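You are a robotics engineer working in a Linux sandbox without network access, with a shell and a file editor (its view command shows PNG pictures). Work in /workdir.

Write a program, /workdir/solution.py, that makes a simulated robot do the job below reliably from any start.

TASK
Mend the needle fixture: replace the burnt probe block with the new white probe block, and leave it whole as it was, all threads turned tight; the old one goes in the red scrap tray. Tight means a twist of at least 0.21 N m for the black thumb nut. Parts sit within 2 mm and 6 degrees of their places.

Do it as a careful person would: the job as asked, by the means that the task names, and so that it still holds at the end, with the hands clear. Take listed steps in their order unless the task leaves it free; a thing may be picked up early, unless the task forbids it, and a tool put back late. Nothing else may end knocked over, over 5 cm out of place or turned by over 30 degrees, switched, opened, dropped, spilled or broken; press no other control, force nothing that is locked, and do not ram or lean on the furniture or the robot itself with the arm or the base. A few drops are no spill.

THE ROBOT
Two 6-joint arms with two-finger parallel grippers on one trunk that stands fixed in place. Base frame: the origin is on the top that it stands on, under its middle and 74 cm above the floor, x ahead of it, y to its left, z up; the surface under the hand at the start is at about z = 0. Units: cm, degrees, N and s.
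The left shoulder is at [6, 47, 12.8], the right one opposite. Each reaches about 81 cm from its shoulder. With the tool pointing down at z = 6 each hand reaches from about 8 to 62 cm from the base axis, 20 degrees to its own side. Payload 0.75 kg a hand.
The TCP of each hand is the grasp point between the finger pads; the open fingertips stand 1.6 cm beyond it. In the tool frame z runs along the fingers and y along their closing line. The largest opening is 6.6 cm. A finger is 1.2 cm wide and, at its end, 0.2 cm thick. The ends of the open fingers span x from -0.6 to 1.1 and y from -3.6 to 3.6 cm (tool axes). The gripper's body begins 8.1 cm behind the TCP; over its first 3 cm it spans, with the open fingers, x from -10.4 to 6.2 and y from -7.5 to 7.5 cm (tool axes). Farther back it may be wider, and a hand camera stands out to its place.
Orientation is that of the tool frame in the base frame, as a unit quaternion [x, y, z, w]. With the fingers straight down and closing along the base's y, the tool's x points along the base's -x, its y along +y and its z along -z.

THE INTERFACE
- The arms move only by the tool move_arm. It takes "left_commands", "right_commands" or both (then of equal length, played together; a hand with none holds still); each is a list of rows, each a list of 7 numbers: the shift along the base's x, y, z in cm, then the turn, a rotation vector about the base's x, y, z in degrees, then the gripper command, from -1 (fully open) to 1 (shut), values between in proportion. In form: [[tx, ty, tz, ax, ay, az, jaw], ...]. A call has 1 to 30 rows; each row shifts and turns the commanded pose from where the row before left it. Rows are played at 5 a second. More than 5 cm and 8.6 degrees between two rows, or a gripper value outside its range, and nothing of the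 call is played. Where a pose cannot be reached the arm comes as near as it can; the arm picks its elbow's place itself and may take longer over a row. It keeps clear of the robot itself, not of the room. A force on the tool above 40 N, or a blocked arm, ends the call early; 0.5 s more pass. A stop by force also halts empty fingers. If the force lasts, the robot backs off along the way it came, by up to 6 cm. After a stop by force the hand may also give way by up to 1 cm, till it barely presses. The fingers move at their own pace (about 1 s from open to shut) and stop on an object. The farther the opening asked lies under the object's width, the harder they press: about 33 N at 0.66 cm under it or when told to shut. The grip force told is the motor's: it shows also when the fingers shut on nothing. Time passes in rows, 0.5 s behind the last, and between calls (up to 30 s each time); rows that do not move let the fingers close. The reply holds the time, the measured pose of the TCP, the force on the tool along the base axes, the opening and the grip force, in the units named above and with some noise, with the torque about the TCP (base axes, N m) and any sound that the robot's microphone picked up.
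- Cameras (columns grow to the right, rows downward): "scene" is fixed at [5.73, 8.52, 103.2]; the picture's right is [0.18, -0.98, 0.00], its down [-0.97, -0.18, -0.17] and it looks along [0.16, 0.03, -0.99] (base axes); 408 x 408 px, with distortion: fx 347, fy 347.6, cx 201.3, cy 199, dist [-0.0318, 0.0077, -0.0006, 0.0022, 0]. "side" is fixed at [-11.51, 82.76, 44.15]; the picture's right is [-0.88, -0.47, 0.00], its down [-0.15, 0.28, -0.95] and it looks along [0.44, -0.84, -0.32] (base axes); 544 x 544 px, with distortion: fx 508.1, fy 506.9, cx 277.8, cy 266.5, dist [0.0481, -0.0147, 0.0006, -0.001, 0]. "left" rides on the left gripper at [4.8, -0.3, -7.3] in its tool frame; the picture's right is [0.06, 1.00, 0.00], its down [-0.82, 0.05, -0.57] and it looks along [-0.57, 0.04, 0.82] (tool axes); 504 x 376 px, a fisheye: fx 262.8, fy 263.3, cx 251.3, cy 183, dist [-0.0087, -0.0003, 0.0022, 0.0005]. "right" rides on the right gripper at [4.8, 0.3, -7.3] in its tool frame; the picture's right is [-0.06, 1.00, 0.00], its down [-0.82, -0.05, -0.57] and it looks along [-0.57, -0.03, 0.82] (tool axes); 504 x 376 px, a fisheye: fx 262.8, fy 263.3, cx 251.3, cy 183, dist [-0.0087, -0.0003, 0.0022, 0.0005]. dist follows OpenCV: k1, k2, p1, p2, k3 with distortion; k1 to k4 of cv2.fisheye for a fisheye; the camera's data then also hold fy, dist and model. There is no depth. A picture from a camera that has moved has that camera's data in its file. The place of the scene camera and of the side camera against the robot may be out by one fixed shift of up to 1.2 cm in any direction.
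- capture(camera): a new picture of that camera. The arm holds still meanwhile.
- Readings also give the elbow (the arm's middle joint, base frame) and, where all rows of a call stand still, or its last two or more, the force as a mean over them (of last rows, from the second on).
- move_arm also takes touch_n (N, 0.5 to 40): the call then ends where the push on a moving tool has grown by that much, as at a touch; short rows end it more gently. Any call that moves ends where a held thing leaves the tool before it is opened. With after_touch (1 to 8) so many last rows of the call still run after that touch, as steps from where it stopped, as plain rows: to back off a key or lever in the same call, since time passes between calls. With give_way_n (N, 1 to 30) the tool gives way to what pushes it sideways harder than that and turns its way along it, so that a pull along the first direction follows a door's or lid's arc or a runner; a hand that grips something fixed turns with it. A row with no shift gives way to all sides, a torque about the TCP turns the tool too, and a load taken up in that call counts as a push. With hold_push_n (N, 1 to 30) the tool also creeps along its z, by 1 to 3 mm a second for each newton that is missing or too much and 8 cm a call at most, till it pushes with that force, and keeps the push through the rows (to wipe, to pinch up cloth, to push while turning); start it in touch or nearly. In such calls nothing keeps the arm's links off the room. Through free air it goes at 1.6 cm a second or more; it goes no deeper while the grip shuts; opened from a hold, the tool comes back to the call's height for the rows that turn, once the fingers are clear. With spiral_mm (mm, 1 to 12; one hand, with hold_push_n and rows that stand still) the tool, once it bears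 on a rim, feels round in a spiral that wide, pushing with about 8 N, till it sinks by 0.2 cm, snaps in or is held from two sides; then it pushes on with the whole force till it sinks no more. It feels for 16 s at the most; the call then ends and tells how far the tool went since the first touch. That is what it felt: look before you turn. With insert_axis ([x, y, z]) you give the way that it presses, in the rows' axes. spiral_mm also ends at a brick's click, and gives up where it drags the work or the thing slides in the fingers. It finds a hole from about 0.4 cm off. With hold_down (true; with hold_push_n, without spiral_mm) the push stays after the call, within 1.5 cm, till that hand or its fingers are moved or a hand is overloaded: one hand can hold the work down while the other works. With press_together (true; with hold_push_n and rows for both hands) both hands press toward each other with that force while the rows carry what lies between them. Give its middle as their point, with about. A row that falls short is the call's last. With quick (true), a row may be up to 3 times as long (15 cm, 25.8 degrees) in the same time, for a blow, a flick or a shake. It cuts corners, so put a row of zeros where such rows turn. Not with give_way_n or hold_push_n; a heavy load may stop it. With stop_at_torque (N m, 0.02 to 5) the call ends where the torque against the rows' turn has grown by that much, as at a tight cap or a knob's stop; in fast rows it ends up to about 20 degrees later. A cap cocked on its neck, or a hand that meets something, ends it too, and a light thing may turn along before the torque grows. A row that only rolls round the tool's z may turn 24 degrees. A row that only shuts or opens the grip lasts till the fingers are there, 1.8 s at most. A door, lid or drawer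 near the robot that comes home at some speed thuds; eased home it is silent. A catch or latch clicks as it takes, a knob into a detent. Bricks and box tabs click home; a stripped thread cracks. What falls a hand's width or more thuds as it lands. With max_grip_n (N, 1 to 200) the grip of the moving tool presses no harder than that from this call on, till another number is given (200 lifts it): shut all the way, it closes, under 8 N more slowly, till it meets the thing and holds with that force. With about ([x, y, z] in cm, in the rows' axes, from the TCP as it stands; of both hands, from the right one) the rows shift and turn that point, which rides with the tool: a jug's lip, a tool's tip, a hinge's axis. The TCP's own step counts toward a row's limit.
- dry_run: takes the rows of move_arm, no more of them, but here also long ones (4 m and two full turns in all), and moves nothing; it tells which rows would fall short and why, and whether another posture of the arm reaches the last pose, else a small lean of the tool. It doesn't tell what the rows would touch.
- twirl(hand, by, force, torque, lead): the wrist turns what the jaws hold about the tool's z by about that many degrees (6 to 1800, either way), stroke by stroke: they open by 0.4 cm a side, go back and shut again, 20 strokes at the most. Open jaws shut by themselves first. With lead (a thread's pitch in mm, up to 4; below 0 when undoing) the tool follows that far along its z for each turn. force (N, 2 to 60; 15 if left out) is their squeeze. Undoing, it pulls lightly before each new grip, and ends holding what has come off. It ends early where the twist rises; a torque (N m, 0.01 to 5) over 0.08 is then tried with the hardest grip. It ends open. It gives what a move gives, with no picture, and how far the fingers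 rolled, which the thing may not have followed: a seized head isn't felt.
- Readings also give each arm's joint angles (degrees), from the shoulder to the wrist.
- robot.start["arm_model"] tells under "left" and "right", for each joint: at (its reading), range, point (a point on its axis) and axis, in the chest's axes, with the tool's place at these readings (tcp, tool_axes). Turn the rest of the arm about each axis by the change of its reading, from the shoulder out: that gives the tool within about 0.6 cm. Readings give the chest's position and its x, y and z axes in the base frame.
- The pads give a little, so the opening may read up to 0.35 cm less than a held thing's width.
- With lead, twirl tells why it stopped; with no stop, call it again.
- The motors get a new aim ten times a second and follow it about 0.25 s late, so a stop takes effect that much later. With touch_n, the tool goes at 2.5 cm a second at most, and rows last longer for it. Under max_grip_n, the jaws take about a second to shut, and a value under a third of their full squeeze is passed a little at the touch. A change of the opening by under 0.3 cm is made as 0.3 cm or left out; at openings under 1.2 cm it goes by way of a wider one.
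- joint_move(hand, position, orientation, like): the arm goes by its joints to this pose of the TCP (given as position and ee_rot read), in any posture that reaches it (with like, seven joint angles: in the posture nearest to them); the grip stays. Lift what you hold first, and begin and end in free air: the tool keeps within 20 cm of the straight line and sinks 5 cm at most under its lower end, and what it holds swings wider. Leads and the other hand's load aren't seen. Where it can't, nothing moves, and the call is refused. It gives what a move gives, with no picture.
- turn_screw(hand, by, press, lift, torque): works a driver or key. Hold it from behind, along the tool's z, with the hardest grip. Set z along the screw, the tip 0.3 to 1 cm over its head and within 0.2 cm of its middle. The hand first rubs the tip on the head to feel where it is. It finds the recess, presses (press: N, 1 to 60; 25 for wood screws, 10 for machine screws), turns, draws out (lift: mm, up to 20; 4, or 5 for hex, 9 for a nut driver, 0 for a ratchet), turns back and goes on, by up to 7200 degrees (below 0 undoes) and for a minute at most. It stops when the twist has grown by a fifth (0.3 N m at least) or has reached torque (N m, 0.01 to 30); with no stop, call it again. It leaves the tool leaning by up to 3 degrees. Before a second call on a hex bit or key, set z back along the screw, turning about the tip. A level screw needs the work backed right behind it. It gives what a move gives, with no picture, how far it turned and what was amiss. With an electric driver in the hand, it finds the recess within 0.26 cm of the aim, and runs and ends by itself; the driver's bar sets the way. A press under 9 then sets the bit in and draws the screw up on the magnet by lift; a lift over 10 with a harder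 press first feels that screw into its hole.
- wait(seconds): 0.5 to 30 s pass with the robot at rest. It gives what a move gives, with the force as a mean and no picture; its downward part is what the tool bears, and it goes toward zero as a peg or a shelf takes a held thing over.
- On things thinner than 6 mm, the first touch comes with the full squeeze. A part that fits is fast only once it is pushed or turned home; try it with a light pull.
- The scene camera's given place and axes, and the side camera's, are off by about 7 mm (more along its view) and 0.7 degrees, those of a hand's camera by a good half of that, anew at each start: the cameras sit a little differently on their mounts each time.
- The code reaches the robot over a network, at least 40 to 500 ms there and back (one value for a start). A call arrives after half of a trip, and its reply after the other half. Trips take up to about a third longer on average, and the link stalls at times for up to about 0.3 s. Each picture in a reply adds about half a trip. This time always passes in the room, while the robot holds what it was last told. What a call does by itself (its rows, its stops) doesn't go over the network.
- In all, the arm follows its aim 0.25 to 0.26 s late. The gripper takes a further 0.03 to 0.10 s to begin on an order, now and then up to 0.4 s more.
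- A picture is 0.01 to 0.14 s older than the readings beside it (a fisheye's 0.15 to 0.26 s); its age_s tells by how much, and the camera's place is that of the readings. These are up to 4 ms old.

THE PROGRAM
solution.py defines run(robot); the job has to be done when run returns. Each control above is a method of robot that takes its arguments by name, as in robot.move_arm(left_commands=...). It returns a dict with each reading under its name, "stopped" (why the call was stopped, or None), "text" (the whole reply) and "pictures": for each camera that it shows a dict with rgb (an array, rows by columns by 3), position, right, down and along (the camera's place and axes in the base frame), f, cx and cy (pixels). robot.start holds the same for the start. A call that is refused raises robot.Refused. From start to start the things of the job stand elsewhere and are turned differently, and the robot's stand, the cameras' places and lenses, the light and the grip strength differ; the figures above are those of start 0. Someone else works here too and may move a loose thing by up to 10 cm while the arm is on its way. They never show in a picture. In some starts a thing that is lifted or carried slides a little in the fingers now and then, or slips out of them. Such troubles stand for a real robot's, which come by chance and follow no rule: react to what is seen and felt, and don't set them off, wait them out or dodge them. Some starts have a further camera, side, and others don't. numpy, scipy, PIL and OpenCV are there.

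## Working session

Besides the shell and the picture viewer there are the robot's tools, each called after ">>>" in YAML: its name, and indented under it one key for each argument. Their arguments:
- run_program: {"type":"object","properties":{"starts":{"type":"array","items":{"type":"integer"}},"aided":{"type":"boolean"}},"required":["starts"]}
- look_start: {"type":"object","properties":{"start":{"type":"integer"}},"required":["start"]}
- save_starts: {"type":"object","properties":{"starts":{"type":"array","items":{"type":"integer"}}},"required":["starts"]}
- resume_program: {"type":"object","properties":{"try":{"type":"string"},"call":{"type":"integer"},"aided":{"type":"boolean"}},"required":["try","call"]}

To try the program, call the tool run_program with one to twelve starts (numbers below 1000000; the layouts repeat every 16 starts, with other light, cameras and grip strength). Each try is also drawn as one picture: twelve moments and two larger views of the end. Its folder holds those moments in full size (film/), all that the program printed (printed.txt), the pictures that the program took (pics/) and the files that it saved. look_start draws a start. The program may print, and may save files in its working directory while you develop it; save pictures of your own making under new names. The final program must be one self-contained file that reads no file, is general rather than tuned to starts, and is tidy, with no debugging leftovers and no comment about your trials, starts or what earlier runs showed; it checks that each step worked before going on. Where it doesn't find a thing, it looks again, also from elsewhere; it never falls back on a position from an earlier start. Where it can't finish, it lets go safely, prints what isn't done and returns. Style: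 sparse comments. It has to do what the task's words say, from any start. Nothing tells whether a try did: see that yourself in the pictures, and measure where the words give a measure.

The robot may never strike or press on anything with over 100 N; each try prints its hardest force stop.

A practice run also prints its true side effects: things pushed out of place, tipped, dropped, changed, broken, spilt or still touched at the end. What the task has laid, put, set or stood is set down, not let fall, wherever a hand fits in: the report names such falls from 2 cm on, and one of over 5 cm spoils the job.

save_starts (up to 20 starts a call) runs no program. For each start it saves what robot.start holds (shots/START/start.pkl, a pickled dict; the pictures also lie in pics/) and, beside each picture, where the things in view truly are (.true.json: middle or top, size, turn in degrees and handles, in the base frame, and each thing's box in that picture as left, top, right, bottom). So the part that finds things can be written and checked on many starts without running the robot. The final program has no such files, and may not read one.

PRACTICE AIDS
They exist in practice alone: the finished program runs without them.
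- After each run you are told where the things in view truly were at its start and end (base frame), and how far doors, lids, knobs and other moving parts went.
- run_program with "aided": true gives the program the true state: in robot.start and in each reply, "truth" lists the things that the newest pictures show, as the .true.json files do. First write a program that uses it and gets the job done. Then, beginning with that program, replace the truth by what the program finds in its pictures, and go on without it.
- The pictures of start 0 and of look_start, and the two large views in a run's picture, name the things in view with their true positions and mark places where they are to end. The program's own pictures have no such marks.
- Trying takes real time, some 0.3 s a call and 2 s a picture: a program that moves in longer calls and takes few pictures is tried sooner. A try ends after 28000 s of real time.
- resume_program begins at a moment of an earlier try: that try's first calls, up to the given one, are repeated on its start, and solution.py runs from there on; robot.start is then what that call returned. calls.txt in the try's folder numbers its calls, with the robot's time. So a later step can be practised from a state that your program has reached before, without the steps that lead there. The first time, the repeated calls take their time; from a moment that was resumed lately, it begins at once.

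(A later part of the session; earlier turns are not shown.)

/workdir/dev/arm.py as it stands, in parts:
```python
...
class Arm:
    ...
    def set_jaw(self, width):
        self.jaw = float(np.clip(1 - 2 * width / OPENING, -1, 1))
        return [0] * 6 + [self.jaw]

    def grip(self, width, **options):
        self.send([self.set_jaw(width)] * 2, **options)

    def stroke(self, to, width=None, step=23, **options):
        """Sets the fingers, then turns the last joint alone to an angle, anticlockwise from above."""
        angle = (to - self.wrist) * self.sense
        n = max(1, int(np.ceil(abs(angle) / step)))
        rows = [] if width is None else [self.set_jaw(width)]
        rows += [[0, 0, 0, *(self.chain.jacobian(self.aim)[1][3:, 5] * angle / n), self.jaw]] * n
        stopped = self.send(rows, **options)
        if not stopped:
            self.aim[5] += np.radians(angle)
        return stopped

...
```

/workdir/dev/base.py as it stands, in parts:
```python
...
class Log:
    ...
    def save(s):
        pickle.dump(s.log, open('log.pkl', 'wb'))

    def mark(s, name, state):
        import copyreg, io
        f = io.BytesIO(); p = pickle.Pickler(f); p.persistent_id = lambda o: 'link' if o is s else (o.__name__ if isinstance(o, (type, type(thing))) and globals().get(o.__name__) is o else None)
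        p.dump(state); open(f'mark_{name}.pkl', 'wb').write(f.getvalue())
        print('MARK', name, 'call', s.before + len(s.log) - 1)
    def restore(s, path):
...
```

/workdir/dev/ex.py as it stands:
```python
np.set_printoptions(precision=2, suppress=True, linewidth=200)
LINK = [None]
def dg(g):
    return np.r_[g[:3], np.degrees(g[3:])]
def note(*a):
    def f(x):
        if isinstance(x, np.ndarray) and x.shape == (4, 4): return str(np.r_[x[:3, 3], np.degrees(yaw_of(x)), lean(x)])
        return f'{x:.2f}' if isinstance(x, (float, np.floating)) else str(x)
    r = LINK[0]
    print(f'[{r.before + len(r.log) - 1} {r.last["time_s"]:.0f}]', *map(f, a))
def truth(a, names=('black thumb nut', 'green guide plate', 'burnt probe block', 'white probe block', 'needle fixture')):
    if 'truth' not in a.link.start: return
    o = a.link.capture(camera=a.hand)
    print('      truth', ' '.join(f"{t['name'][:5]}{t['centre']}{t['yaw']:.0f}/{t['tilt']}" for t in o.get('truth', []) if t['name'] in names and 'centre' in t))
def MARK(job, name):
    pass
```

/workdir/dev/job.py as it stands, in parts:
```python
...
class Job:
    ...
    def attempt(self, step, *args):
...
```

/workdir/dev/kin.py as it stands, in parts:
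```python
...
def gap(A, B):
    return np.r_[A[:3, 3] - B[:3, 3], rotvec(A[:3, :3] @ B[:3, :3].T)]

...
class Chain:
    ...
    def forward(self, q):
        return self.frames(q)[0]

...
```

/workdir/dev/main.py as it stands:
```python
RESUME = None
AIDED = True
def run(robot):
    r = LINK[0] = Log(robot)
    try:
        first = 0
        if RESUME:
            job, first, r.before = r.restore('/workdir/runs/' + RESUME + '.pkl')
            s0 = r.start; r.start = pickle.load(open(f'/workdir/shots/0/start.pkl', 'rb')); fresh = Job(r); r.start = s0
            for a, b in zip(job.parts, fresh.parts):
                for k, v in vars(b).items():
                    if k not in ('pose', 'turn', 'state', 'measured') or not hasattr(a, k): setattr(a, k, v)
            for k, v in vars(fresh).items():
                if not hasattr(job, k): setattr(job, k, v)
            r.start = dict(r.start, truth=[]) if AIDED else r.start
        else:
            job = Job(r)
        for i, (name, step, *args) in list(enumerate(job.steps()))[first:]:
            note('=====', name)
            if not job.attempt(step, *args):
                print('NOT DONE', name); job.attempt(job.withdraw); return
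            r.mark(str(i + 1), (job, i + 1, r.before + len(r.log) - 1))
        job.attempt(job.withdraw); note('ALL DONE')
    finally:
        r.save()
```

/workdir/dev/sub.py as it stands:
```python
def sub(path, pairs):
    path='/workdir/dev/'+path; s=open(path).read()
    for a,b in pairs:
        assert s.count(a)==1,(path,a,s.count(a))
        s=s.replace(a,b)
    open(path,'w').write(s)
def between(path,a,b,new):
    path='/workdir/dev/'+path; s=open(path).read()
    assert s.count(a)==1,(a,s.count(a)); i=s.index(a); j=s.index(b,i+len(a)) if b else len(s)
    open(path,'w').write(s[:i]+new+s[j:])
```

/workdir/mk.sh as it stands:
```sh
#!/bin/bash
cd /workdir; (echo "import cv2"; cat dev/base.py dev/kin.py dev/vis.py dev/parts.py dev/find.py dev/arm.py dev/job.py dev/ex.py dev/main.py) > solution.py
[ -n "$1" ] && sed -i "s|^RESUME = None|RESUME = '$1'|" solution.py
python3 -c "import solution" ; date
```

```bash
cd /workdir; cat > tmp/ed.py <<'E'
exec(open('/workdir/dev/sub.py').read())
sub('ex.py',[("    print(f'[{r.before + len(r.log) - 1} {r.last[\"time_s\"]:.0f}]', *map(f, a))","    say(f'[{r.before + len(r.log) - 1} {r.last[\"time_s\"]:.0f}]', *map(f, a))"),
("    print('      truth',","    say('      truth',"),
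("def dg(g):","""NOTES = []
def say(*a):
    NOTES.append(' '.join(map(str, a)))
def dg(g):""")])
sub('base.py',[("        print('MARK', name,","        say('MARK', name,"),
("        pickle.dump(s.log, open('log.pkl', 'wb'))","        pickle.dump(s.log, open('log.pkl', 'wb')); open('notes.txt', 'w').write('\\n'.join(NOTES) + '\\n')")])
sub('main.py',[("job.attempt(job.withdraw); note('ALL DONE')","job.attempt(job.withdraw); print('ALL DONE')")])
sub('arm.py',[("""        rows = [] if width is None else [self.set_jaw(width)]
        rows += [[0, 0, 0,""","""        rows = [] if width is None else [self.relax(), self.set_jaw(width)]
        rows += [[0, 0, 0,"""),
("    def grip(self, width","""    def relax(self):
        \"\"\"A row that takes the strain against friction off the shoulder and the elbow.\"\"\"
        aim = self.aim.copy()
        aim[1:3] -= self.way[1:3] * self.slack[1:3]
        d = gap(self.chain.forward(aim), self.chain.forward(self.aim))
        self.aim, self.way = aim, self.way * [1, 0, 0, 1, 1, 1]
        return [*d[:3], *np.degrees(d[3:]), self.jaw]

    def grip(self, width""")])
E
python3 tmp/ed.py && ./mk.sh; cat > tmp/st.py <<'E'
import sys,glob,re,numpy as np
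np.set_printoptions(precision=2,suppress=True,linewidth=200)
for pat in sys.argv[1:]:
    F=[]
    for d in sorted(glob.glob(f'/workdir/runs/{pat}*')):
        t=open(d+'/notes.txt').read() if glob.glob(d+'/notes.txt') else open(d+'/printed.txt').read()
        F+=[list(map(float,m.split())) for m in re.findall(r'turned \w+ \[([^\]]*)\]',t)]
        for l in t.split('\n'):
            if 'SNAG' in l: print(d[14:],l[:150])
    F=np.array(F); print(pat,len(F),'side',np.percentile(np.hypot(F[:,0],F[:,1]),[50,90,99]),'z',np.percentile(F[:,2],[1,10,50,90,99]))
E
python3 tmp/st.py 021; ls runs/021_start5 runs/021_start5/pics | head -30; du -sh runs; df -h /workdir | tail -1
```

```text
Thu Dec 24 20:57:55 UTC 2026
021 412 side [ 2.24  5.52 10.26] z [-12.48  -2.49   1.8    8.29  12.99]
runs/021_start5:
calls.txt
film
film.png
log.pkl
mark_1.pkl
mark_10.pkl
mark_2.pkl
mark_3.pkl
mark_4.pkl
mark_5.pkl
mark_6.pkl
mark_7.pkl
mark_8.pkl
mark_9.pkl
pics
printed.txt
solution.py

runs/021_start5/pics:
000_left.json
000_left.png
000_right.json
000_right.png
000_scene.json
000_scene.png
000_side.json
000_side.png
004_scene.json
004_scene.png
2.3G	runs
/dev/vda        252G  4.7G   77G   6% /
```

>>> run_program:
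  starts: [60,61,62,63,64,65,66,67,68,69,70,71]
  aided: true

```text
start 60: the program ran to its end; ended at 693 s after 416 calls; force stops 0; side effects: none; picture: runs/022_start60/film.png
truly, at the start (base frame, cm): needle fixture middle [38.0, 10.9, 3.5], turned -80.0 degrees; blue probe block middle [36.8, 15.7, 3.9], turned -80.0 degrees; white probe block middle [25.2, -6.4, 2.1], turned 119.0 degrees; yellow probe block middle [38.5, 5.9, 3.9], turned -80.0 degrees; green guide plate middle [37.7, 10.8, 4.3], turned -80.0 degrees; black thumb nut middle [36.2, 19.5, 6.4], turned -80.0 degrees; black thumb nut middle [39.2, 2.1, 6.4], turned -80.0 degrees; burnt probe block middle [37.7, 10.8, 3.9], turned -80.0 degrees; red scrap tray top [19.5, 12.5, 0.4], turned 60.0 degrees; red scrap tray middle [19.5, 12.5, 1.4], turned 60.0 degrees; fixture leaflet middle [60.1, -2.7, 13.3], turned -85.0 degrees
truly, at the end (base frame, cm): needle fixture middle [37.7, 10.9, 3.5], turned -81.0 degrees; blue probe block middle [36.5, 15.8, 3.9], turned -81.0 degrees; white probe block middle [37.3, 10.9, 3.9], turned 99.0 degrees; yellow probe block middle [38.1, 5.9, 3.9], turned -81.0 degrees; green guide plate middle [37.4, 10.8, 4.3], turned -81.0 degrees; black thumb nut middle [35.9, 19.6, 6.4], turned 75.0 degrees; black thumb nut middle [38.7, 2.2, 6.4], turned -87.0 degrees; burnt probe block middle [19.1, 12.6, 2.5], turned -120.0 degrees; red scrap tray top [19.5, 12.4, 0.4], turned 60.0 degrees; red scrap tray middle [19.5, 12.4, 1.4], turned 60.0 degrees; needle bin middle [63.5, 57.0, 3.0], turned -90.0 degrees
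stopped in row 4 (left hand): the held thing left the tool; the commanded pose is now the measured one
nut tightened to 0.43 N m as read
nut tightened to 0.37 N m as read
ALL DONE

start 61: the program ran to its end; ended at 905 s after 469 calls; force stops 0; side effects: none; picture: runs/022_start61/film.png
truly, at the start (base frame, cm): needle fixture middle [28.4, 8.3, 3.5], turned -135.0 degrees; blue probe block middle [31.7, 12.1, 3.9], turned -135.0 degrees; white probe block middle [17.3, -24.1, 2.1], turned -89.0 degrees; yellow probe block middle [24.5, 5.1, 3.9], turned -135.0 degrees; green guide plate middle [28.1, 8.6, 4.3], turned -135.0 degrees; black thumb nut middle [34.4, 14.8, 6.4], turned -135.0 degrees; black thumb nut middle [21.8, 2.4, 6.4], turned -135.0 degrees; burnt probe block middle [28.1, 8.6, 3.9], turned -135.0 degrees; red scrap tray top [34.5, -15.7, 0.4], turned 95.0 degrees; red scrap tray middle [34.5, -15.7, 1.4], turned 95.0 degrees; fixture leaflet middle [53.7, -0.3, 13.3], turned -93.0 degrees
truly, at the end (base frame, cm): needle fixture middle [28.2, 8.6, 3.5], turned -134.0 degrees; blue probe block middle [31.5, 12.4, 3.9], turned -134.0 degrees; white probe block middle [28.0, 8.8, 3.9], turned -135.0 degrees; yellow probe block middle [24.5, 5.3, 3.9], turned -134.0 degrees; green guide plate middle [27.9, 8.8, 4.3], turned -134.0 degrees; black thumb nut middle [34.1, 15.1, 6.4], turned 101.0 degrees; black thumb nut middle [21.8, 2.5, 6.4], turned -152.0 degrees; burnt probe block middle [34.7, -16.0, 2.5], turned -85.0 degrees; red scrap tray top [34.5, -15.7, 0.4], turned 95.0 degrees; red scrap tray middle [34.5, -15.7, 1.4], turned 95.0 degrees; needle bin middle [58.5, 47.0, 3.0], turned -90.0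 degrees
nut tightened to 0.40 N m as read
nut tightened to 0.42 N m as read
ALL DONE

start 62: the program ran to its end; ended at 744 s after 441 calls; force stops 0; side effects: none; picture: runs/022_start62/film.png
truly, at the start (base frame, cm): needle fixture middle [28.9, 15.3, 3.5], turned -131.0 degrees; blue probe block middle [31.9, 19.3, 3.9], turned -131.0 degrees; white probe block middle [26.5, -18.7, 2.1], turned -132.0 degrees; yellow probe block middle [25.4, 11.7, 3.9], turned -131.0 degrees; green guide plate middle [28.7, 15.5, 4.3], turned -131.0 degrees; black thumb nut middle [34.4, 22.2, 6.4], turned -131.0 degrees; black thumb nut middle [22.9, 8.8, 6.4], turned -131.0 degrees; burnt probe block middle [28.7, 15.5, 3.9], turned -131.0 degrees; red scrap tray top [10.3, -16.3, 0.4], turned 69.0 degrees; fixture leaflet middle [53.6, 4.4, 13.3], turned -84.0 degrees; red scrap tray middle [10.3, -16.3, 1.4], turned 69.0 degrees
truly, at the end (base frame, cm): needle fixture middle [28.4, 15.8, 3.5], turned -130.0 degrees; blue probe block middle [31.3, 19.8, 3.9], turned -130.0 degrees; white probe block middle [28.2, 16.0, 3.9], turned -130.0 degrees; yellow probe block middle [24.9, 12.2, 3.9], turned -130.0 degrees; green guide plate middle [28.1, 16.0, 4.3], turned -130.0 degrees; black thumb nut middle [33.8, 22.8, 6.4], turned 168.0 degrees; black thumb nut middle [22.5, 9.3, 6.4], turned -138.0 degrees; burnt probe block middle [10.0, -16.5, 2.5], turned 159.0 degrees; red scrap tray top [10.4, -16.3, 0.4], turned 69.0 degrees; red scrap tray middle [10.4, -16.3, 1.4], turned 69.0 degrees; needle bin middle [58.5, 57.0, 3.0], turned -90.0 degrees
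nut tightened to 0.41 N m as read
nut tightened to 0.40 N m as read
ALL DONE

start 63: the program ran to its end; ended at 793 s after 404 calls; force stops 0; side effects: none; picture: runs/022_start63/film.png
truly, at the start (base frame, cm): needle fixture middle [34.4, -3.1, 3.5], turned -94.0 degrees; blue probe block middle [34.3, 2.0, 3.9], turned -94.0 degrees; white probe block middle [4.7, -11.4, 2.1], turned -160.0 degrees; yellow probe block middle [33.7, -8.0, 3.9], turned -94.0 degrees; green guide plate middle [34.0, -3.0, 4.3], turned -94.0 degrees; black thumb nut middle [34.6, 5.8, 6.4], turned -94.0 degrees; black thumb nut middle [33.5, -11.8, 6.4], turned -94.0 degrees; burnt probe block middle [34.0, -3.0, 3.9], turned -94.0 degrees; red scrap tray top [17.8, -6.1, 0.4], turned -121.0 degrees; fixture leaflet middle [60.7, -2.9, 13.3], turned -89.0 degrees; red scrap tray middle [17.8, -6.1, 1.4], turned -121.0 degrees
truly, at the end (base frame, cm): needle fixture middle [34.1, -3.1, 3.5], turned -94.0 degrees; blue probe block middle [34.1, 1.9, 3.9], turned -94.0 degrees; white probe block middle [33.8, -3.1, 3.9], turned -94.0 degrees; yellow probe block middle [33.4, -8.0, 3.9], turned -94.0 degrees; green guide plate middle [33.8, -3.0, 4.3], turned -94.0 degrees; black thumb nut middle [34.4, 5.7, 6.4], turned 37.0 degrees; black thumb nut middle [33.2, -11.8, 6.4], turned 27.0 degrees; burnt probe block middle [17.9, -5.8, 2.5], turned -122.0 degrees; red scrap tray top [17.9, -6.1, 0.4], turned -121.0 degrees; needle bin middle [63.5, 42.0, 3.0], turned -90.0 degrees; red scrap tray middle [17.9, -6.1, 1.4], turned -121.0 degrees
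nut tightened to 0.44 N m as read
nut tightened to 0.39 N m as read
ALL DONE

start 64: the program ran to its end; ended at 748 s after 359 calls; force stops 0; side effects: none; picture: runs/022_start64/film.png
truly, at the start (base frame, cm): needle fixture middle [28.0, 20.5, 3.5], turned -90.0 degrees; blue probe block middle [27.7, 25.5, 3.9], turned -90.0 degrees; white probe block middle [20.7, 0.4, 2.1], turned -17.0 degrees; yellow probe block middle [27.7, 15.5, 3.9], turned -90.0 degrees; green guide plate middle [27.7, 20.5, 4.3], turned -90.0 degrees; black thumb nut middle [27.7, 29.3, 6.4], turned -90.0 degrees; black thumb nut middle [27.7, 11.7, 6.4], turned -90.0 degrees; burnt probe block middle [27.7, 20.5, 3.9], turned -90.0 degrees; red scrap tray top [21.9, -22.4, 0.4], turned -136.0 degrees; red scrap tray middle [21.9, -22.4, 1.4], turned -136.0 degrees; fixture leaflet middle [51.0, 3.0, 13.3], turned -94.0 degrees; needle bin middle [58.5, 57.0, 3.0], turned -90.0 degrees
truly, at the end (base frame, cm): needle fixture middle [28.6, 20.3, 3.5], turned -94.0 degrees; blue probe block middle [28.6, 25.4, 3.9], turned -94.0 degrees; white probe block middle [28.3, 20.4, 3.9], turned -94.0 degrees; yellow probe block middle [27.9, 15.4, 3.9], turned -94.0 degrees; green guide plate middle [28.2, 20.4, 4.3], turned -94.0 degrees; black thumb nut middle [28.9, 29.2, 6.4], turned 67.0 degrees; black thumb nut middle [11.9, 13.2, 0.8], turned -51.0 degrees; burnt probe block middle [22.4, -22.0, 2.5], turned -137.0 degrees; red scrap tray top [21.9, -22.4, 0.4], turned -136.0 degrees; red scrap tray middle [21.9, -22.4, 1.4], turned -136.0 degrees; needle bin middle [58.5, 57.0, 3.0], turned -90.0 degrees
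stopped in row 18 (left hand): the held thing left the tool; the commanded pose is now the measured one
the nut is not to be seen on its stud
the nut is not to be seen on its stud
the nut is not to be seen on its stud
the nut is not to be seen on its stud
the nut is not to be seen on its stud
NOT DONE tighten a nut

start 65: the program ran to its end; ended at 722 s after 432 calls; force stops 0; side effects: none; picture: runs/022_start65/film.png
truly, at the start (base frame, cm): needle fixture middle [35.0, 8.2, 3.5], turned -101.0 degrees; blue probe block middle [35.5, 13.2, 3.9], turned -101.0 degrees; white probe block middle [13.5, -23.6, 2.1], turned -180.0 degrees; yellow probe block middle [33.7, 3.4, 3.9], turned -101.0 degrees; green guide plate middle [34.6, 8.3, 4.3], turned -101.0 degrees; black thumb nut middle [36.2, 16.9, 6.4], turned -101.0 degrees; black thumb nut middle [33.0, -0.4, 6.4], turned -101.0 degrees; burnt probe block middle [34.6, 8.3, 3.9], turned -101.0 degrees; red scrap tray top [17.7, -8.1, 0.4], turned -162.0 degrees; red scrap tray middle [17.7, -8.1, 1.4], turned -162.0 degrees; fixture leaflet middle [59.4, -4.6, 13.3], turned -90.0 degrees
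truly, at the end (base frame, cm): needle fixture middle [34.7, 8.1, 3.5], turned -101.0 degrees; blue probe block middle [35.3, 13.1, 3.9], turned -101.0 degrees; white probe block middle [34.4, 8.2, 3.9], turned 79.0 degrees; yellow probe block middle [33.4, 3.3, 3.9], turned -101.0 degrees; green guide plate middle [34.4, 8.2, 4.3], turned -101.0 degrees; black thumb nut middle [36.0, 16.8, 6.4], turned 81.0 degrees; black thumb nut middle [32.7, -0.5, 6.4], turned 43.0 degrees; burnt probe block middle [17.6, -8.0, 2.5], turned -72.0 degrees; red scrap tray top [17.7, -8.1, 0.4], turned -162.0 degrees; needle bin middle [63.5, 52.0, 3.0], turned -90.0 degrees; red scrap tray middle [17.7, -8.1, 1.4], turned -162.0 degrees
the white block is not where it was
nut tightened to 0.55 N m as read
nut tightened to 0.40 N m as read
ALL DONE

start 66: the program ran to its end; ended at 874 s after 447 calls; force stops 0; side effects: none; picture: runs/022_start66/film.png
truly, at the start (base frame, cm): needle fixture middle [31.6, 3.8, 3.5], turned -90.0 degrees; blue probe block middle [31.3, 8.8, 3.9], turned -90.0 degrees; white probe block middle [24.2, -23.4, 2.1], turned 140.0 degrees; yellow probe block middle [31.3, -1.2, 3.9], turned -90.0 degrees; green guide plate middle [31.3, 3.8, 4.3], turned -90.0 degrees; black thumb nut middle [31.3, 12.6, 6.4], turned -90.0 degrees; black thumb nut middle [31.3, -5.0, 6.4], turned -90.0 degrees; burnt probe block middle [31.3, 3.8, 3.9], turned -90.0 degrees; red scrap tray top [13.7, -6.3, 0.4], turned -112.0 degrees; fixture leaflet middle [55.7, -12.8, 13.3], turned -106.0 degrees; red scrap tray middle [13.7, -6.3, 1.4], turned -112.0 degrees
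truly, at the end (base frame, cm): needle fixture middle [31.4, 3.7, 3.5], turned -92.0 degrees; blue probe block middle [31.2, 8.7, 3.9], turned -92.0 degrees; white probe block middle [31.1, 3.7, 3.9], turned 88.0 degrees; yellow probe block middle [30.8, -1.3, 3.9], turned -92.0 degrees; green guide plate middle [31.0, 3.6, 4.3], turned -92.0 degrees; black thumb nut middle [31.3, 12.5, 6.4], turned 84.0 degrees; black thumb nut middle [30.7, -5.1, 6.4], turned 61.0 degrees; burnt probe block middle [13.6, -5.9, 2.5], turned -112.0 degrees; red scrap tray top [13.7, -6.3, 0.4], turned -112.0 degrees; needle bin middle [63.5, 42.0, 3.0], turned -90.0 degrees; fixture leaflet middle [55.7, -12.8, 13.3], turned -106.0 degrees; red scrap tray middle [13.7, -6.3, 1.4], turned -112.0 degrees
stopped in row 4 (left hand): the held thing left the tool; the commanded pose is now the measured one
nut tightened to 0.57 N m as read
nut tightened to 0.39 N m as read
ALL DONE

start 67: the program ran to its end; ended at 301 s after 149 calls; force stops 1, the hardest at 41 N; side effects: none; picture: runs/022_start67/film.png
truly, at the start (base frame, cm): needle fixture middle [30.1, 7.6, 3.5], turned -97.0 degrees; blue probe block middle [30.3, 12.6, 3.9], turned -97.0 degrees; white probe block middle [17.9, -17.5, 2.1], turned -36.0 degrees; yellow probe block middle [29.1, 2.6, 3.9], turned -97.0 degrees; green guide plate middle [29.7, 7.6, 4.3], turned -97.0 degrees; black thumb nut middle [30.8, 16.3, 6.4], turned -97.0 degrees; black thumb nut middle [28.7, -1.1, 6.4], turned -97.0 degrees; burnt probe block middle [29.7, 7.6, 3.9], turned -97.0 degrees; red scrap tray top [3.0, -12.2, 0.4], turned -2.0 degrees; fixture leaflet middle [51.0, 1.0, 13.3], turned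 -97.0 degrees; red scrap tray middle [3.0, -12.2, 1.4], turned -2.0 degrees
truly, at the end (base frame, cm): needle fixture middle [29.9, 7.5, 3.5], turned -95.0 degrees; blue probe block middle [30.0, 12.5, 3.9], turned -95.0 degrees; white probe block middle [16.4, -7.9, 2.1], turned -51.0 degrees; yellow probe block middle [29.1, 2.6, 3.9], turned -95.0 degrees; green guide plate middle [29.5, 7.5, 4.3], turned -95.0 degrees; black thumb nut middle [30.3, 16.3, 7.1], turned -179.0 degrees; black thumb nut middle [28.7, -1.3, 6.4], turned -95.0 degrees; burnt probe block middle [29.5, 7.6, 3.9], turned -95.0 degrees; red scrap tray top [3.0, -12.2, 0.4], turned -2.0 degrees; fixture leaflet middle [51.0, 1.0, 13.3], turned -97.0 degrees; needle bin middle [58.5, 47.0, 3.0], turned -90.0 degrees; red scrap tray middle [3.0, -12.2, 1.4], turned -2.0 degrees
the nut is not to be seen on its stud
the nut is not to be seen on its stud
stopped in row 3 (left hand): the force on the tool passed its limit at 41 N (the readings are from after the stop); the commanded pose is now the measured one
the thumb nut is still fast
the fingers missed the nut
stopped in row 6 (left hand): the held thing left the tool; the commanded pose is now the measured one
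NOT DONE undo a nut

start 68: the program ran to its end; ended at 837 s after 430 calls; force stops 0; side effects: none; picture: runs/022_start68/film.png
truly, at the start (base frame, cm): needle fixture middle [33.9, 5.7, 3.5], turned -92.0 degrees; blue probe block middle [33.8, 10.7, 3.9], turned -92.0 degrees; white probe block middle [26.6, -15.9, 2.1], turned -54.0 degrees; yellow probe block middle [33.4, 0.8, 3.9], turned -92.0 degrees; green guide plate middle [33.6, 5.8, 4.3], turned -92.0 degrees; black thumb nut middle [34.0, 14.5, 6.4], turned -92.0 degrees; black thumb nut middle [33.2, -3.0, 6.4], turned -92.0 degrees; burnt probe block middle [33.6, 5.8, 3.9], turned -92.0 degrees; red scrap tray top [19.1, -2.9, 0.4], turned 69.0 degrees; fixture leaflet middle [53.8, 6.8, 13.3], turned -88.0 degrees; red scrap tray middle [19.1, -2.9, 1.4], turned 69.0 degrees
truly, at the end (base frame, cm): needle fixture middle [33.4, 5.7, 3.5], turned -93.0 degrees; blue probe block middle [33.3, 10.7, 3.9], turned -93.0 degrees; white probe block middle [33.0, 5.8, 3.9], turned 87.0 degrees; yellow probe block middle [32.7, 0.8, 3.9], turned -93.0 degrees; green guide plate middle [33.0, 5.8, 4.3], turned -93.0 degrees; black thumb nut middle [33.6, 14.5, 6.4], turned 46.0 degrees; black thumb nut middle [32.5, -3.0, 6.4], turned 62.0 degrees; burnt probe block middle [19.1, -3.0, 2.5], turned -111.0 degrees; red scrap tray top [19.1, -2.9, 0.4], turned 69.0 degrees; needle bin middle [63.5, 47.0, 3.0], turned -90.0 degrees; red scrap tray middle [19.1, -2.9, 1.4], turned 69.0 degrees; fixture leaflet middle [53.8, 6.8, 13.3], turned -88.0 degrees
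the white block is not where it was
nut tightened to 0.62 N m as read
nut tightened to 0.37 N m as read
ALL DONE

start 69: the program ran to its end; ended at 759 s after 429 calls; force stops 0; side effects: none; picture: runs/022_start69/film.png
truly, at the start (base frame, cm): needle fixture middle [34.2, 1.5, 3.5], turned -98.0 degrees; blue probe block middle [34.5, 6.5, 3.9], turned -98.0 degrees; white probe block middle [32.5, -21.9, 2.1], turned 46.0 degrees; yellow probe block middle [33.1, -3.4, 3.9], turned -98.0 degrees; green guide plate middle [33.8, 1.5, 4.3], turned -98.0 degrees; black thumb nut middle [35.0, 10.3, 6.4], turned -98.0 degrees; black thumb nut middle [32.6, -7.2, 6.4], turned -98.0 degrees; burnt probe block middle [33.8, 1.5, 3.9], turned -98.0 degrees; red scrap tray top [15.9, -15.3, 0.4], turned -125.0 degrees; fixture leaflet middle [54.7, -8.0, 13.3], turned -89.0 degrees; red scrap tray middle [15.9, -15.3, 1.4], turned -125.0 degrees
truly, at the end (base frame, cm): needle fixture middle [33.8, 1.6, 3.5], turned -96.0 degrees; blue probe block middle [34.1, 6.6, 3.9], turned -96.0 degrees; white probe block middle [33.5, 1.7, 3.9], turned 84.0 degrees; yellow probe block middle [32.9, -3.3, 3.9], turned -96.0 degrees; green guide plate middle [33.5, 1.7, 4.3], turned -96.0 degrees; black thumb nut middle [34.5, 10.4, 6.4], turned 96.0 degrees; black thumb nut middle [32.5, -7.1, 6.4], turned 40.0 degrees; burnt probe block middle [15.8, -15.5, 2.5], turned -35.0 degrees; red scrap tray top [15.9, -15.3, 0.4], turned -125.0 degrees; needle bin middle [58.5, 42.0, 3.0], turned -90.0 degrees; red scrap tray middle [15.9, -15.3, 1.4], turned -125.0 degrees; fixture leaflet middle [54.7, -8.0, 13.3], turned -89.0 degrees
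nut tightened to 0.40 N m as read
nut tightened to 0.39 N m as read
ALL DONE

start 70: the program ran to its end; ended at 756 s after 429 calls; force stops 0; side effects: none; picture: runs/022_start70/film.png
truly, at the start (base frame, cm): needle fixture middle [22.2, 13.4, 3.5], turned -104.0 degrees; blue probe block middle [23.0, 18.3, 3.9], turned -104.0 degrees; white probe block middle [26.6, -12.3, 2.1], turned 66.0 degrees; yellow probe block middle [20.6, 8.6, 3.9], turned -104.0 degrees; green guide plate middle [21.8, 13.5, 4.3], turned -104.0 degrees; black thumb nut middle [23.9, 22.0, 6.4], turned -104.0 degrees; black thumb nut middle [19.8, 4.9, 6.4], turned -104.0 degrees; burnt probe block middle [21.8, 13.5, 3.9], turned -104.0 degrees; red scrap tray top [10.0, -13.9, 0.4], turned 94.0 degrees; fixture leaflet middle [46.1, -9.8, 13.3], turned -78.0 degrees; red scrap tray middle [10.0, -13.9, 1.4], turned 94.0 degrees; needle bin middle [58.5, 47.0, 3.0], turned -90.0 degrees
truly, at the end (base frame, cm): needle fixture middle [22.0, 13.6, 3.5], turned -103.0 degrees; blue probe block middle [22.7, 18.5, 3.9], turned -103.0 degrees; white probe block middle [21.6, 13.6, 3.9], turned 77.0 degrees; yellow probe block middle [20.5, 8.8, 3.9], turned -103.0 degrees; green guide plate middle [21.6, 13.7, 4.3], turned -103.0 degrees; black thumb nut middle [23.6, 22.2, 6.4], turned 174.0 degrees; black thumb nut middle [19.7, 5.1, 6.4], turned -137.0 degrees; burnt probe block middle [9.9, -13.9, 2.5], turned -175.0 degrees; red scrap tray top [10.0, -13.9, 0.4], turned 94.0 degrees; needle bin middle [58.5, 47.0, 3.0], turned -90.0 degrees; fixture leaflet middle [46.1, -9.8, 13.3], turned -78.0 degrees; red scrap tray middle [10.0,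 -13.9, 1.4], turned 94.0 degrees
stopped in row 4 (left hand): the held thing left the tool; the commanded pose is now the measured one
nut tightened to 0.40 N m as read
nut tightened to 0.40 N m as read
ALL DONE

start 71: the program ran to its end; ended at 231 s after 141 calls; force stops 0; side effects: none; picture: runs/022_start71/film.png
truly, at the start (base frame, cm): needle fixture middle [36.6, 2.5, 3.5], turned -85.0 degrees; blue probe block middle [35.8, 7.4, 3.9], turned -85.0 degrees; white probe block middle [26.5, -13.2, 2.1], turned 135.0 degrees; yellow probe block middle [36.7, -2.5, 3.9], turned -85.0 degrees; green guide plate middle [36.3, 2.5, 4.3], turned -85.0 degrees; black thumb nut middle [35.4, 11.2, 6.4], turned -85.0 degrees; black thumb nut middle [37.1, -6.3, 6.4], turned -85.0 degrees; burnt probe block middle [36.3, 2.5, 3.9], turned -85.0 degrees; red scrap tray top [14.3, 0.5, 0.4], turned -13.0 degrees; fixture leaflet middle [60.1, -8.8, 13.3], turned -89.0 degrees; red scrap tray middle [14.3, 0.5, 1.4], turned -13.0 degrees
truly, at the end (base frame, cm): needle fixture middle [36.6, 2.5, 3.5], turned -84.0 degrees; blue probe block middle [35.8, 7.4, 3.9], turned -84.0 degrees; white probe block middle [24.9, -4.9, 2.1], turned 165.0 degrees; yellow probe block middle [36.7, -2.5, 3.9], turned -84.0 degrees; green guide plate middle [36.3, 2.5, 4.3], turned -84.0 degrees; black thumb nut middle [32.4, 23.8, 0.8], turned -67.0 degrees; black thumb nut middle [37.1, -6.3, 6.4], turned -84.0 degrees; burnt probe block middle [36.3, 2.5, 3.9], turned -84.0 degrees; red scrap tray top [14.3, 0.5, 0.4], turned -13.0 degrees; needle bin middle [63.5, 52.0, 3.0], turned -90.0 degrees
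the nut is not to be seen on its stud
the nut is not to be seen on its stud
the nut is not to be seen on its stud
the nut is not to be seen on its stud
the nut is not to be seen on its stud
the nut is not to be seen on its stud
NOT DONE undo a nut
```

```bash
cd /workdir; python3 tmp/st.py 022 | tail -1; for s in 60 66 70; do echo == $s; grep -B5 -A7 "SNAG" runs/022_start$s/notes.txt | cut -c1-200; done; echo == 64;  grep -m1 -B9 -A16 "SNAG" runs/022_start64/notes.txt | cut -c1-200
```

```text
022 554 side [1.92 4.34 7.94] z [-6.1 -2.1  0.3  4.2  7.7]
== 60
MARK 7 call 211
[211 368] ===== put the plate back
[214 374] loose guide plate 0 212 0.96 [  3.96  22.11   0.06 -80.41   0.34]
[217 378] loose guide plate 0 215 0.96 [  3.95  22.08   0.07 -80.34   0.09]
[220 382] loose guide plate 0 215 0.97 [  3.96  22.07   0.   -80.27   0.09]
[222 386] SNAG stopped in row 4 (left hand): the held thing left the tool; the commanded pose is now the measured one
      truth needl[38.0, 10.9, 3.5]-80/0 white[37.7, 10.8, 3.9]100/0 green[4.1, 22.2, 1.3]-81/0 black[33.8, 32.2, 0.8]-69/0 black[23.0, 24.9, 0.8]-86/0 burnt[19.1, 12.6, 2.5]-120/0
[227 391] loose guide plate 0.77 230 1.00 [  4.21  22.29   0.07 -81.01   0.15]
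[230 395] loose guide plate 0 211 0.93 [  4.18  22.26   0.04 -81.01   0.31]
[233 399] loose guide plate 0 216 0.96 [  4.19  22.21   0.03 -80.93   0.15]
[236 402] loose guide plate 0 208 0.96 [  4.21  22.25  -0.01 -81.05   0.12]
[239 406] held 201 0.98 [ 0.05 -0.   -0.08 -0.    0.48 -0.07]
[241 410] held 200 0.97 [ 0.05 -0.   -0.08 -0.    0.42 -0.1 ]
== 66
MARK 7 call 229
[229 452] ===== put the plate back
[232 458] loose guide plate 0 200 0.89 [  17.96   23.91   -0.04 -105.69    0.44]
[236 465] loose guide plate 0 208 0.95 [  18.02   23.96   -0.09 -105.4     0.21]
[239 469] loose guide plate 0 209 0.97 [  18.05   23.98   -0.07 -105.41    0.2 ]
[241 474] SNAG stopped in row 4 (left hand): the held thing left the tool; the commanded pose is now the measured one
      truth needl[31.6, 3.8, 3.5]-90/0 white[31.3, 3.8, 3.9]90/0 green[17.8, 23.9, 1.3]-105/0 black[27.6, 24.9, 0.8]-76/0 black[28.3, -17.9, 0.8]-91/0 burnt[13.6, -5.9, 2.5]-112/0
[246 482] loose guide plate 0.75 225 0.98 [  18.14   23.82   -0.08 -105.      0.12]
[249 487] loose guide plate 0 207 0.91 [  18.26   23.82    0.   -104.95    0.29]
[251 491] loose guide plate 0 213 0.96 [  18.3    23.86   -0.05 -104.89    0.18]
[253 494] loose guide plate 0 207 0.95 [  18.34   23.83   -0.04 -104.8     0.18]
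[256 498] held 202 0.98 [-0.03 -0.   -0.19 -0.    0.16  0.07]
[258 502] held 189 0.91 [-0.02 -0.   -0.2  -0.01  0.09  0.13]
== 70
[153 309] see 207 0.97 [-0.   -0.02  0.01  0.09 -0.01 -0.  ] [  22.68   13.65   -0.01 -104.      0.09] [0.03 0.01 0.02]
[155 311] see 177 1.00 [ 0.07  0.05 -0.   -0.03  0.14  0.03] [  22.64   13.63    0.   -104.02    0.14] [0.03 0.01 0.02]
[157 312] see 173 1.00 [ 0.06  0.03  0.02 -0.1   0.26  0.02] [  22.63   13.63   -0.02 -104.03    0.27] [0.02 0.01 0.01]
[160 317] lift 0.81 [ 0.6 -0.5 -5.3]
[161 318] lift 1.69 [-0.2 -0.2 -6. ]
[162 320] SNAG stopped in row 4 (left hand): the held thing left the tool; the commanded pose is now the measured one
      truth needl[22.1, 13.4, 3.5]-104/0 white[21.6, -6.9, 2.1]22/0 green[21.8, 13.4, 4.3]-104/0 black[9.2, 22.7, 0.8]-44/0 black[3.1, 17.9, 0.8]-157/0 burnt[21.8, 13.5, 3.9]-104/0
[168 326] see 204 0.96 [ 0.06  0.02 -0.01 -0.09  0.27  0.  ] [  22.67   13.64    0.01 -103.92    0.27] [0.03 0.01 0.02]
[170 328] see 195 0.99 [ 0.01 -0.01  0.01 -0.11  0.32  0.08] [  22.66   13.64   -0.01 -104.02    0.32] [0.03 0.01 0.02]
[170 328] seated 212 0.91 [ 0.08  0.03 -0.03  0.1  -0.15 -0.13]
[173 331] see 207 0.96 [ 0.02  0.01  0.01 -0.1   0.32  0.05] [  22.66   13.63   -0.01 -104.03    0.33] [0.03 0.01 0.02]
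[175 333] see 177 1.00 [ 0.03 -0.    0.03 -0.08  0.37 -0.08] [  22.63   13.63   -0.03 -103.93    0.37] [0.02 0.01 0.02]
[177 335] see 170 0.99 [ 0.03 -0.02  0.03  0.    0.37  0.08] [  22.62   13.64   -0.03 -104.07    0.36] [0.02 0.01 0.01]
== 64
      truth needl[27.8, 20.6, 3.5]-89/0 white[27.4, 20.5, 3.9]-89/0 green[27.3, 20.6, 4.3]-89/0 black[27.2, 29.4, 6.5]84/0 black[11.9, 13.2, 0.8]-51/0 burnt[22.4, -22.0, 2.5]-137/0
[307 656] see 99 1.00 [ 0.    0.01 -0.01 -0.08  0.    0.  ] [ 27.22  20.4    0.   -89.03   0.07] [0.02 0.02 0.03]
[307 656] seated 59 0.87 [-0.03  0.03  0.09  0.   -0.   -0.  ]
[308 659] centre [-0.06  0.08 -0.08  0.06  0.18 -0.03] [0.16 0.81 0.35 0.1  0.13 0.08]
[310 668] turned False [-1.1  1.7 -4. ] 0.02 2.89 -159.66
      truth needl[27.7, 20.6, 3.5]-89/0 white[27.4, 20.6, 3.9]-89/0 green[27.3, 20.6, 4.3]-89/0 black[27.1, 29.4, 6.4]126/0 black[11.9, 13.2, 0.8]-51/0 burnt[22.4, -22.0, 2.5]-137/0
[314 675] see 98 1.00 [-0.    0.01  0.   -0.05 -0.01 -0.  ] [ 27.19  20.4   -0.01 -88.72   0.05] [0.02 0.02 0.03]
[314 675] seated 62 0.91 [-0.04  0.03 -0.03 -0.   -0.   -0.  ]
[315 678] centre [-0.05  0.06 -0.1  -0.12  0.03  0.23] [0.16 0.82 0.32 0.1  0.1  0.08]
[316 683] SNAG stopped in row 18 (left hand): the held thing left the tool; the commanded pose is now the measured one
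      truth needl[28.6, 20.3, 3.5]-94/0 white[28.3, 20.4, 3.9]-94/0 green[28.2, 20.4, 4.3]-94/0 black[28.9, 29.2, 6.4]67/0 black[11.9, 13.2, 0.8]-51/0 burnt[22.4, -22.0, 2.5]-137/0
[322 695] SEE FAILED 61 0.49
[322 695] see 99 0.99 [-0.   -0.    0.01  0.02 -0.    0.  ] [28.13 20.22 -0.   86.39  0.02] [0.02 0.02 0.04]
[324 700] see 194 0.91 [-0.08 -0.02  0.01  0.04  0.01 -0.06] [28.18 20.23 -0.02 86.54  0.04] [0.01 0.02 0.03]
[325 700] see 192 0.91 [-0.01 -0.03  0.02  0.03  0.02 -0.01] [28.17 20.25 -0.02 86.54  0.04] [0.01 0.02 0.03]
[325 700] seated 23 0.34 [-0.55 -0.   -0.03 -0.   -0.    0.  ]
[325 700] SNAG the nut is not to be seen on its stud
      truth needl[28.6, 20.3, 3.5]-94/0 white[28.3, 20.4, 3.9]-94/0 green[28.2, 20.4, 4.3]-94/0 black[28.9, 29.2, 6.4]67/0 black[11.9, 13.2, 0.8]-51/0 burnt[22.4, -22.0, 2.5]-137/0
[330 707] see 170 0.79 [ 0.01  0.02 -0.01  0.04  0.02  0.04] [28.17 20.21  0.   86.5   0.04] [0.02 0.02 0.03]
[332 710] see 191 0.91 [ 0.    0.02 -0.    0.1   0.03  0.  ] [28.17 20.19 -0.01 86.53  0.1 ] [0.01 0.01 0.03]
[333 710] see 198 0.93 [-0.01  0.03 -0.03  0.12  0.03  0.02] [28.18 20.18  0.01 86.51  0.12] [0.01 0.01 0.03]
[333 710] seated 28 0.41 [-0.64  0.56 -0.04 -0.   -0.    0.  ]
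[333 710] SNAG the nut is not to be seen on its stud
      truth needl[28.6, 20.3, 3.5]-94/0 white[28.3, 20.4, 3.9]-94/0 green[28.2, 20.4, 4.3]-94/0 black[28.9, 29.2, 6.4]67/0 black[11.9, 13.2, 0.8]-51/0 burnt[22.4, -22.0, 2.5]-137/0
[338 718] see 169 0.78 [ 0.06  0.03 -0.    0.09  0.04 -0.05] [28.11 20.17 -0.01 86.56  0.09] [0.02 0.02 0.03]
[340 720] see 194 0.92 [ 0.   -0.01 -0.01  0.08  0.04 -0.04] [28.16 20.21  0.   86.55  0.09] [0.01 0.01 0.03]
```

```bash
cd /workdir; echo == 71;  grep -m1 -B9 -A6 "SNAG" runs/022_start71/notes.txt | cut -c1-200; echo == 67; sed -n '/MARK 2/,$p' runs/022_start67/notes.txt | cut -c1-150 | head -90
```

```text
== 71
[88 168] sink 0 -0.40 [ 0.05  0.13 -0.04  0.02 -0.04 -0.21] [-3.6  3.1 19.1]
[91 170] loose thumb nut 0 67 0.99 [  32.04   24.13    0.07 -104.07    0.6 ]
MARK 3 call 91
[91 170] ===== undo a nut
[95 179] SEE FAILED 59 0.45
[95 179] see 92 0.93 [ 0.01  0.   -0.05 -0.02  0.03  0.  ] [36.21  2.48  0.04 97.41  0.02] [0.02 0.02 0.04]
[97 183] see 123 0.78 [-0.25 -0.19 -0.1  -0.11  0.02  0.1 ] [36.4   2.67  0.05 96.68  0.08] [0.07 0.01 0.02]
[98 183] see 123 0.78 [-0.04 -0.02 -0.06 -0.14 -0.    0.02] [36.4   2.65  0.04 96.64  0.11] [0.07 0.01 0.02]
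[98 183] seated 0 0 [0. 0. 0. 0. 0. 0.]
[98 183] SNAG the nut is not to be seen on its stud
      truth needl[36.6, 2.5, 3.5]-84/0 white[24.9, -4.9, 2.1]165/0 green[36.3, 2.5, 4.3]-84/0 black[32.4, 23.8, 0.8]-67/0 black[37.1, -6.3, 6.4]-84/0 burnt[36.3, 2.5, 3.9]-84/0
[104 197] see 73 0.69 [-0.    0.02 -0.03 -0.1  -0.    0.  ] [37.04  1.88  0.02 94.49  0.09] [0.03 0.04 0.08]
[106 198] see 99 0.79 [ 1.24 -0.92 -0.01 -0.01  0.02 -0.12] [35.78  2.81  0.01 94.44  0.02] [0.03 0.02 0.04]
[107 198] see 99 0.79 [ 0.63 -0.56 -0.    0.02  0.01 -0.14] [35.79  2.91  0.01 94.53  0.02] [0.03 0.02 0.04]
[107 198] seated 20 0.29 [-0.43 -0.61 -0.03  0.   -0.    0.  ]
[107 198] SNAG the nut is not to be seen on its stud
== 67
MARK 2 call 34
[34 57] ===== undo a nut
[38 69] see 346 0.89 [-0.19  0.14 -0.07  0.31  0.01  0.46] [ 28.78   7.4    0.08 -98.14   0.21] [0.01 0.02 0.03]
[40 70] see 314 0.90 [-0.05 -0.04  0.03  0.31 -0.01  0.02] [ 28.77   7.54   0.01 -97.86   0.24] [0.01 0.01 0.02]
[41 70] see 317 0.92 [-0.04 -0.03 -0.01  0.27 -0.06  0.02] [ 28.76   7.57   0.04 -97.87   0.22] [0.01 0.01 0.02]
[41 70] seated 60 0.88 [-0.    0.02  0.02  0.   -0.   -0.  ]
[42 73] centre [-0.06  0.03 -0.01 -0.09 -0.1  -0.13] [0.13 0.81 0.31 0.12 0.16 0.11]
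[43 77] turned False [-1.2  1.1  3. ] -0.05 2.88 159.30
[46 82] SEE FAILED 55 0.48
[46 82] see 111 0.99 [-0.   -0.01 -0.04  0.04 -0.01 -0.  ] [  27.89    7.77    0.04 -103.75    0.04] [0.02 0.03 0.04]
[46 82] seated 62 0.91 [-0.01  0.01  0.12  0.   -0.    0.  ]
[48 86] centre [-0.04  0.08 -0.12  0.11  0.14 -0.23] [0.13 1.04 0.29 0.12 0.12 0.13]
[49 90] turned False [ 0.6  0.7 -0.6] -0.05 2.83 159.38
[52 95] SEE FAILED 63 0.53
[52 95] see 99 0.75 [-0.   -0.01 -0.03  0.06 -0.01 -0.  ] [28.48  7.62  0.03 79.93  0.05] [0.02 0.03 0.04]
[52 95] seated 0 0 [0.   0.   0.22 0.   0.   0.  ]
[52 95] SNAG the nut is not to be seen on its stud
      truth needl[30.1, 7.6, 3.5]-97/0 white[16.4, -7.9, 2.1]-51/0 green[29.7, 7.6, 4.3]-97/0 black[30.8, 16.3, 6.6]-178/0 black[28.7, -1.1, 6.4]-97/0
[58 109] SEE FAILED 32 0.30
[58 109] see 82 0.87 [ 0.   -0.02 -0.17  0.11  0.02 -0.  ] [ 30.58   8.08   0.1  -97.5    0.07] [0.02 0.02 0.05]
[60 112] see 139 0.89 [-0.02 -0.09 -0.12  0.09  0.07 -0.19] [ 30.61   8.22   0.07 -97.31   0.09] [0.06 0.01 0.04]
[61 112] see 127 0.82 [-0.06 -0.13 -0.1   0.04  0.03 -0.25] [ 30.64   8.36   0.07 -97.19   0.04] [0.05 0.02 0.06]
[61 112] seated 0 0 [0. 0. 0. 0. 0. 0.]
[61 112] SNAG the nut is not to be seen on its stud
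      truth needl[30.1, 7.6, 3.5]-97/0 white[16.4, -7.9, 2.1]-51/0 green[29.7, 7.6, 4.3]-97/0 black[30.8, 16.3, 6.6]-178/0 black[28.7, -1.1, 6.4]-97/0
[67 126] SEE FAILED 97 0.57
[67 126] see 172 0.98 [ -6.28 -19.32  -0.08   0.06   0.09 178.1 ] [ 27.64  10.52  -0.48 -84.36   1.27] [0.01 0.02 0.03]
[69 129] see 136 0.99 [-18.76   3.87   0.31  -1.39   0.06  89.93] [ 38.27  22.29  -0.68 -24.71   0.8 ] [0.02 0.02 0.04]
[70 129] see 135 0.99 [-7.11 -4.25  0.52  0.11 -0.79 61.54] [ 37.41  32.37  -1.74 -11.64   0.91] [0.02 0.02 0.04]
[70 129] seated 60 0.88 [-0.04  0.05  0.2  -0.   -0.    0.  ]
[73 134] SNAG stopped in row 3 (left hand): the force on the tool passed its limit at 41 N (the readings are from after the stop); the commanded pose 
      truth needl[30.1, 7.6, 3.5]-97/0 white[16.4, -7.9, 2.1]-51/0 green[29.7, 7.6, 4.3]-97/0 black[30.8, 16.3, 6.6]169/0 black[28.7, -1.1, 6.4]-97/0 
[78 139] see 136 0.87 [-0.23 -2.98  1.66  0.4  -0.74 46.39] [38.16 35.38 -1.52 -8.39  0.89] [0.03 0.03 0.07]
[80 142] see 113 0.88 [-1.47 -3.16  1.46  0.39 -0.75 37.31] [39.25 37.51 -1.6  -6.35  1.02] [0.02 0.02 0.04]
[81 142] see 120 0.92 [-0.94 -1.91  1.44  0.61 -0.76 31.05] [39.7  38.53 -1.48 -4.23  1.07] [0.02 0.03 0.04]
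[81 142] seated 59 0.87 [-0.11 -0.14  0.04  0.   -0.   -0.  ]
[84 146] centre [-0.06 -0.3  -0.07 -0.46  0.06  0.39] [0.21 1.24 0.43 0.18 0.31 0.1 ]
[85 150] turned False [-4.9 -4.4  6.4] 0.02 2.88 158.60
[89 163] see 97 0.82 [-0.14 -0.08  1.35  0.53 -0.89 -0.  ] [40.22 38.23 -1.32 -5.26  0.98] [0.03 0.03 0.05]
[89 163] seated 60 0.88 [-0.07  0.    0.42  0.   -0.01  0.  ]
[91 165] centre [-0.06  0.06 -0.07  0.46  0.02 -0.02] [0.2  1.24 0.44 0.22 0.28 0.11]
[92 170] turned False [ 0.1 -5.3  2.7] -0.01 2.83 158.49
[96 182] see 106 0.83 [-0.14 -0.08  1.19  0.48 -0.84 -0.  ] [40.55 38.2  -1.19 -2.83  0.92] [0.03 0.03 0.05]
[96 182] seated 61 0.90 [-0.06 -0.02  0.51  0.   -0.    0.  ]
[97 184] centre [ 0.05  0.06  0.02  0.15 -0.41 -0.12] [0.21 1.24 0.42 0.24 0.25 0.11]
[98 188] turned False [1.2 2.7 5.6] -0.06 2.83 158.49
[102 200] see 109 0.87 [-0.13 -0.07  1.05  0.44 -0.78 -0.  ] [40.84 38.12 -1.07 -3.65  0.85] [0.03 0.03 0.05]
[102 200] seated 59 0.87 [-0.07 -0.02  0.58  0.   -0.    0.  ]
[105 204] centre [ 0.02  0.07  0.36  0.31 -0.42 -0.32] [0.18 1.15 0.38 0.2  0.2  0.11]
[106 208] turned False [1.1 1.2 7.5] -0.04 2.83 158.67
[110 221] see 120 0.91 [-0.12 -0.07  0.98  0.38 -0.68 -0.  ] [41.02 38.29 -1.   -2.73  0.75] [0.03 0.03 0.05]
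[110 221] seated 60 0.88 [-0.08 -0.04  0.66  0.   -0.   -0.  ]
[112 223] centre [ 0.02  0.08 -0.08  0.24  0.23 -0.05] [0.18 1.14 0.35 0.2  0.22 0.11]
[113 228] turned False [-1.6  2.7  8.1] 0.03 2.83 158.66
[117 240] see 115 0.91 [-0.1  -0.06  0.92  0.34 -0.58 -0.  ] [41.1  38.09 -0.93 -5.42  0.64] [0.03 0.03 0.05]
[117 240] seated 61 0.90 [-0.06 -0.    0.76  0.   -0.    0.  ]
[118 242] centre [ 0.07  0.03  0.07  0.12 -0.08  0.03] [0.19 1.14 0.37 0.2  0.23 0.11]
[119 246] turned False [ 1.5 -2.6  0.8] -0.28 2.91 157.38
[121 257] lift 0.18 [ -0.8   1.  -11.6]
[122 259] lift 0.95 [  0.1  -6.3 -18.6]
[123 261] SNAG the thumb nut is still fast
      truth needl[30.2, 8.3, 3.5]-97/0 white[16.4, -7.9, 2.1]-51/0 green[29.9, 8.3, 4.3]-97/0 black[31.0, 17.1, 7.0]-40/0 black[28.8, -0.4, 6.4]-97/0 
[129 267] see 136 0.86 [-0.13 -0.07  0.86  0.29 -0.53 -0.  ] [42.07 38.38 -0.85 -6.5   0.57] [0.03 0.03 0.06]
[131 269] see 128 0.96 [-0.09  0.85  0.83  0.24 -0.39 -0.49] [42.41 37.65 -0.83 -6.15  0.44] [0.02 0.03 0.05]
[132 269] see 125 0.95 [-0.05  0.42  0.74  0.23 -0.34 -0.2 ] [42.56 37.67 -0.74 -6.31  0.39] [0.03 0.03 0.05]
[132 269] seated 62 0.91 [-0.07  0.    0.58  0.   -0.    0.  ]
[134 272] centre [ 0.07 -0.02 -0.01  0.21 -0.17  0.01] [0.14 1.28 0.33 0.12 0.22 0.1 ]
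[135 276] turned False [  9.7 -11.3   1. ] -0.11 2.41 158.52
[135 276] SNAG the fingers missed the nut
      truth needl[30.4, 7.6, 3.5]-99/0 white[16.4, -7.9, 2.1]-51/0 green[30.1, 7.7, 4.3]-99/0 black[31.4, 16.4, 7.2]-74/0 black[28.8, -1.0, 6.4]-99/0 
[142 292] see 149 0.91 [-0.08 -0.05  0.65  0.22 -0.32 -0.  ] [43.04 37.69 -0.65 -7.79  0.37] [0.02 0.02 0.05]
[144 294] see 118 0.89 [ 0.11  0.4   0.53  0.21 -0.31  0.13] [43.   37.3  -0.55 -7.96  0.36] [0.03 0.03 0.05]
[145 294] see 118 0.89 [ 0.04  0.18  0.45  0.2  -0.31  0.07] [43.06 37.32 -0.47 -7.99  0.35] [0.03 0.03 0.05]
[145 294] seated 61 0.90 [-0.07 -0.    0.76  0.   -0.   -0.  ]
[146 296] centre [ 0.07  0.   -0.03  0.19  0.05 -0.11] [0.12 1.24 0.32 0.09 0.2  0.09]
[147 299] SNAG stopped in row 6 (left hand): the held thing left the tool; the commanded pose is now the measured one
      truth needl[29.9, 7.5, 3.5]-95/0 white[16.4, -7.9, 2.1]-51/0 green[29.5, 7.5, 4.3]-95/0 black[30.3, 16.3, 7.1]-179/0 black[28.7, -1.3, 6.4]-95/0
```

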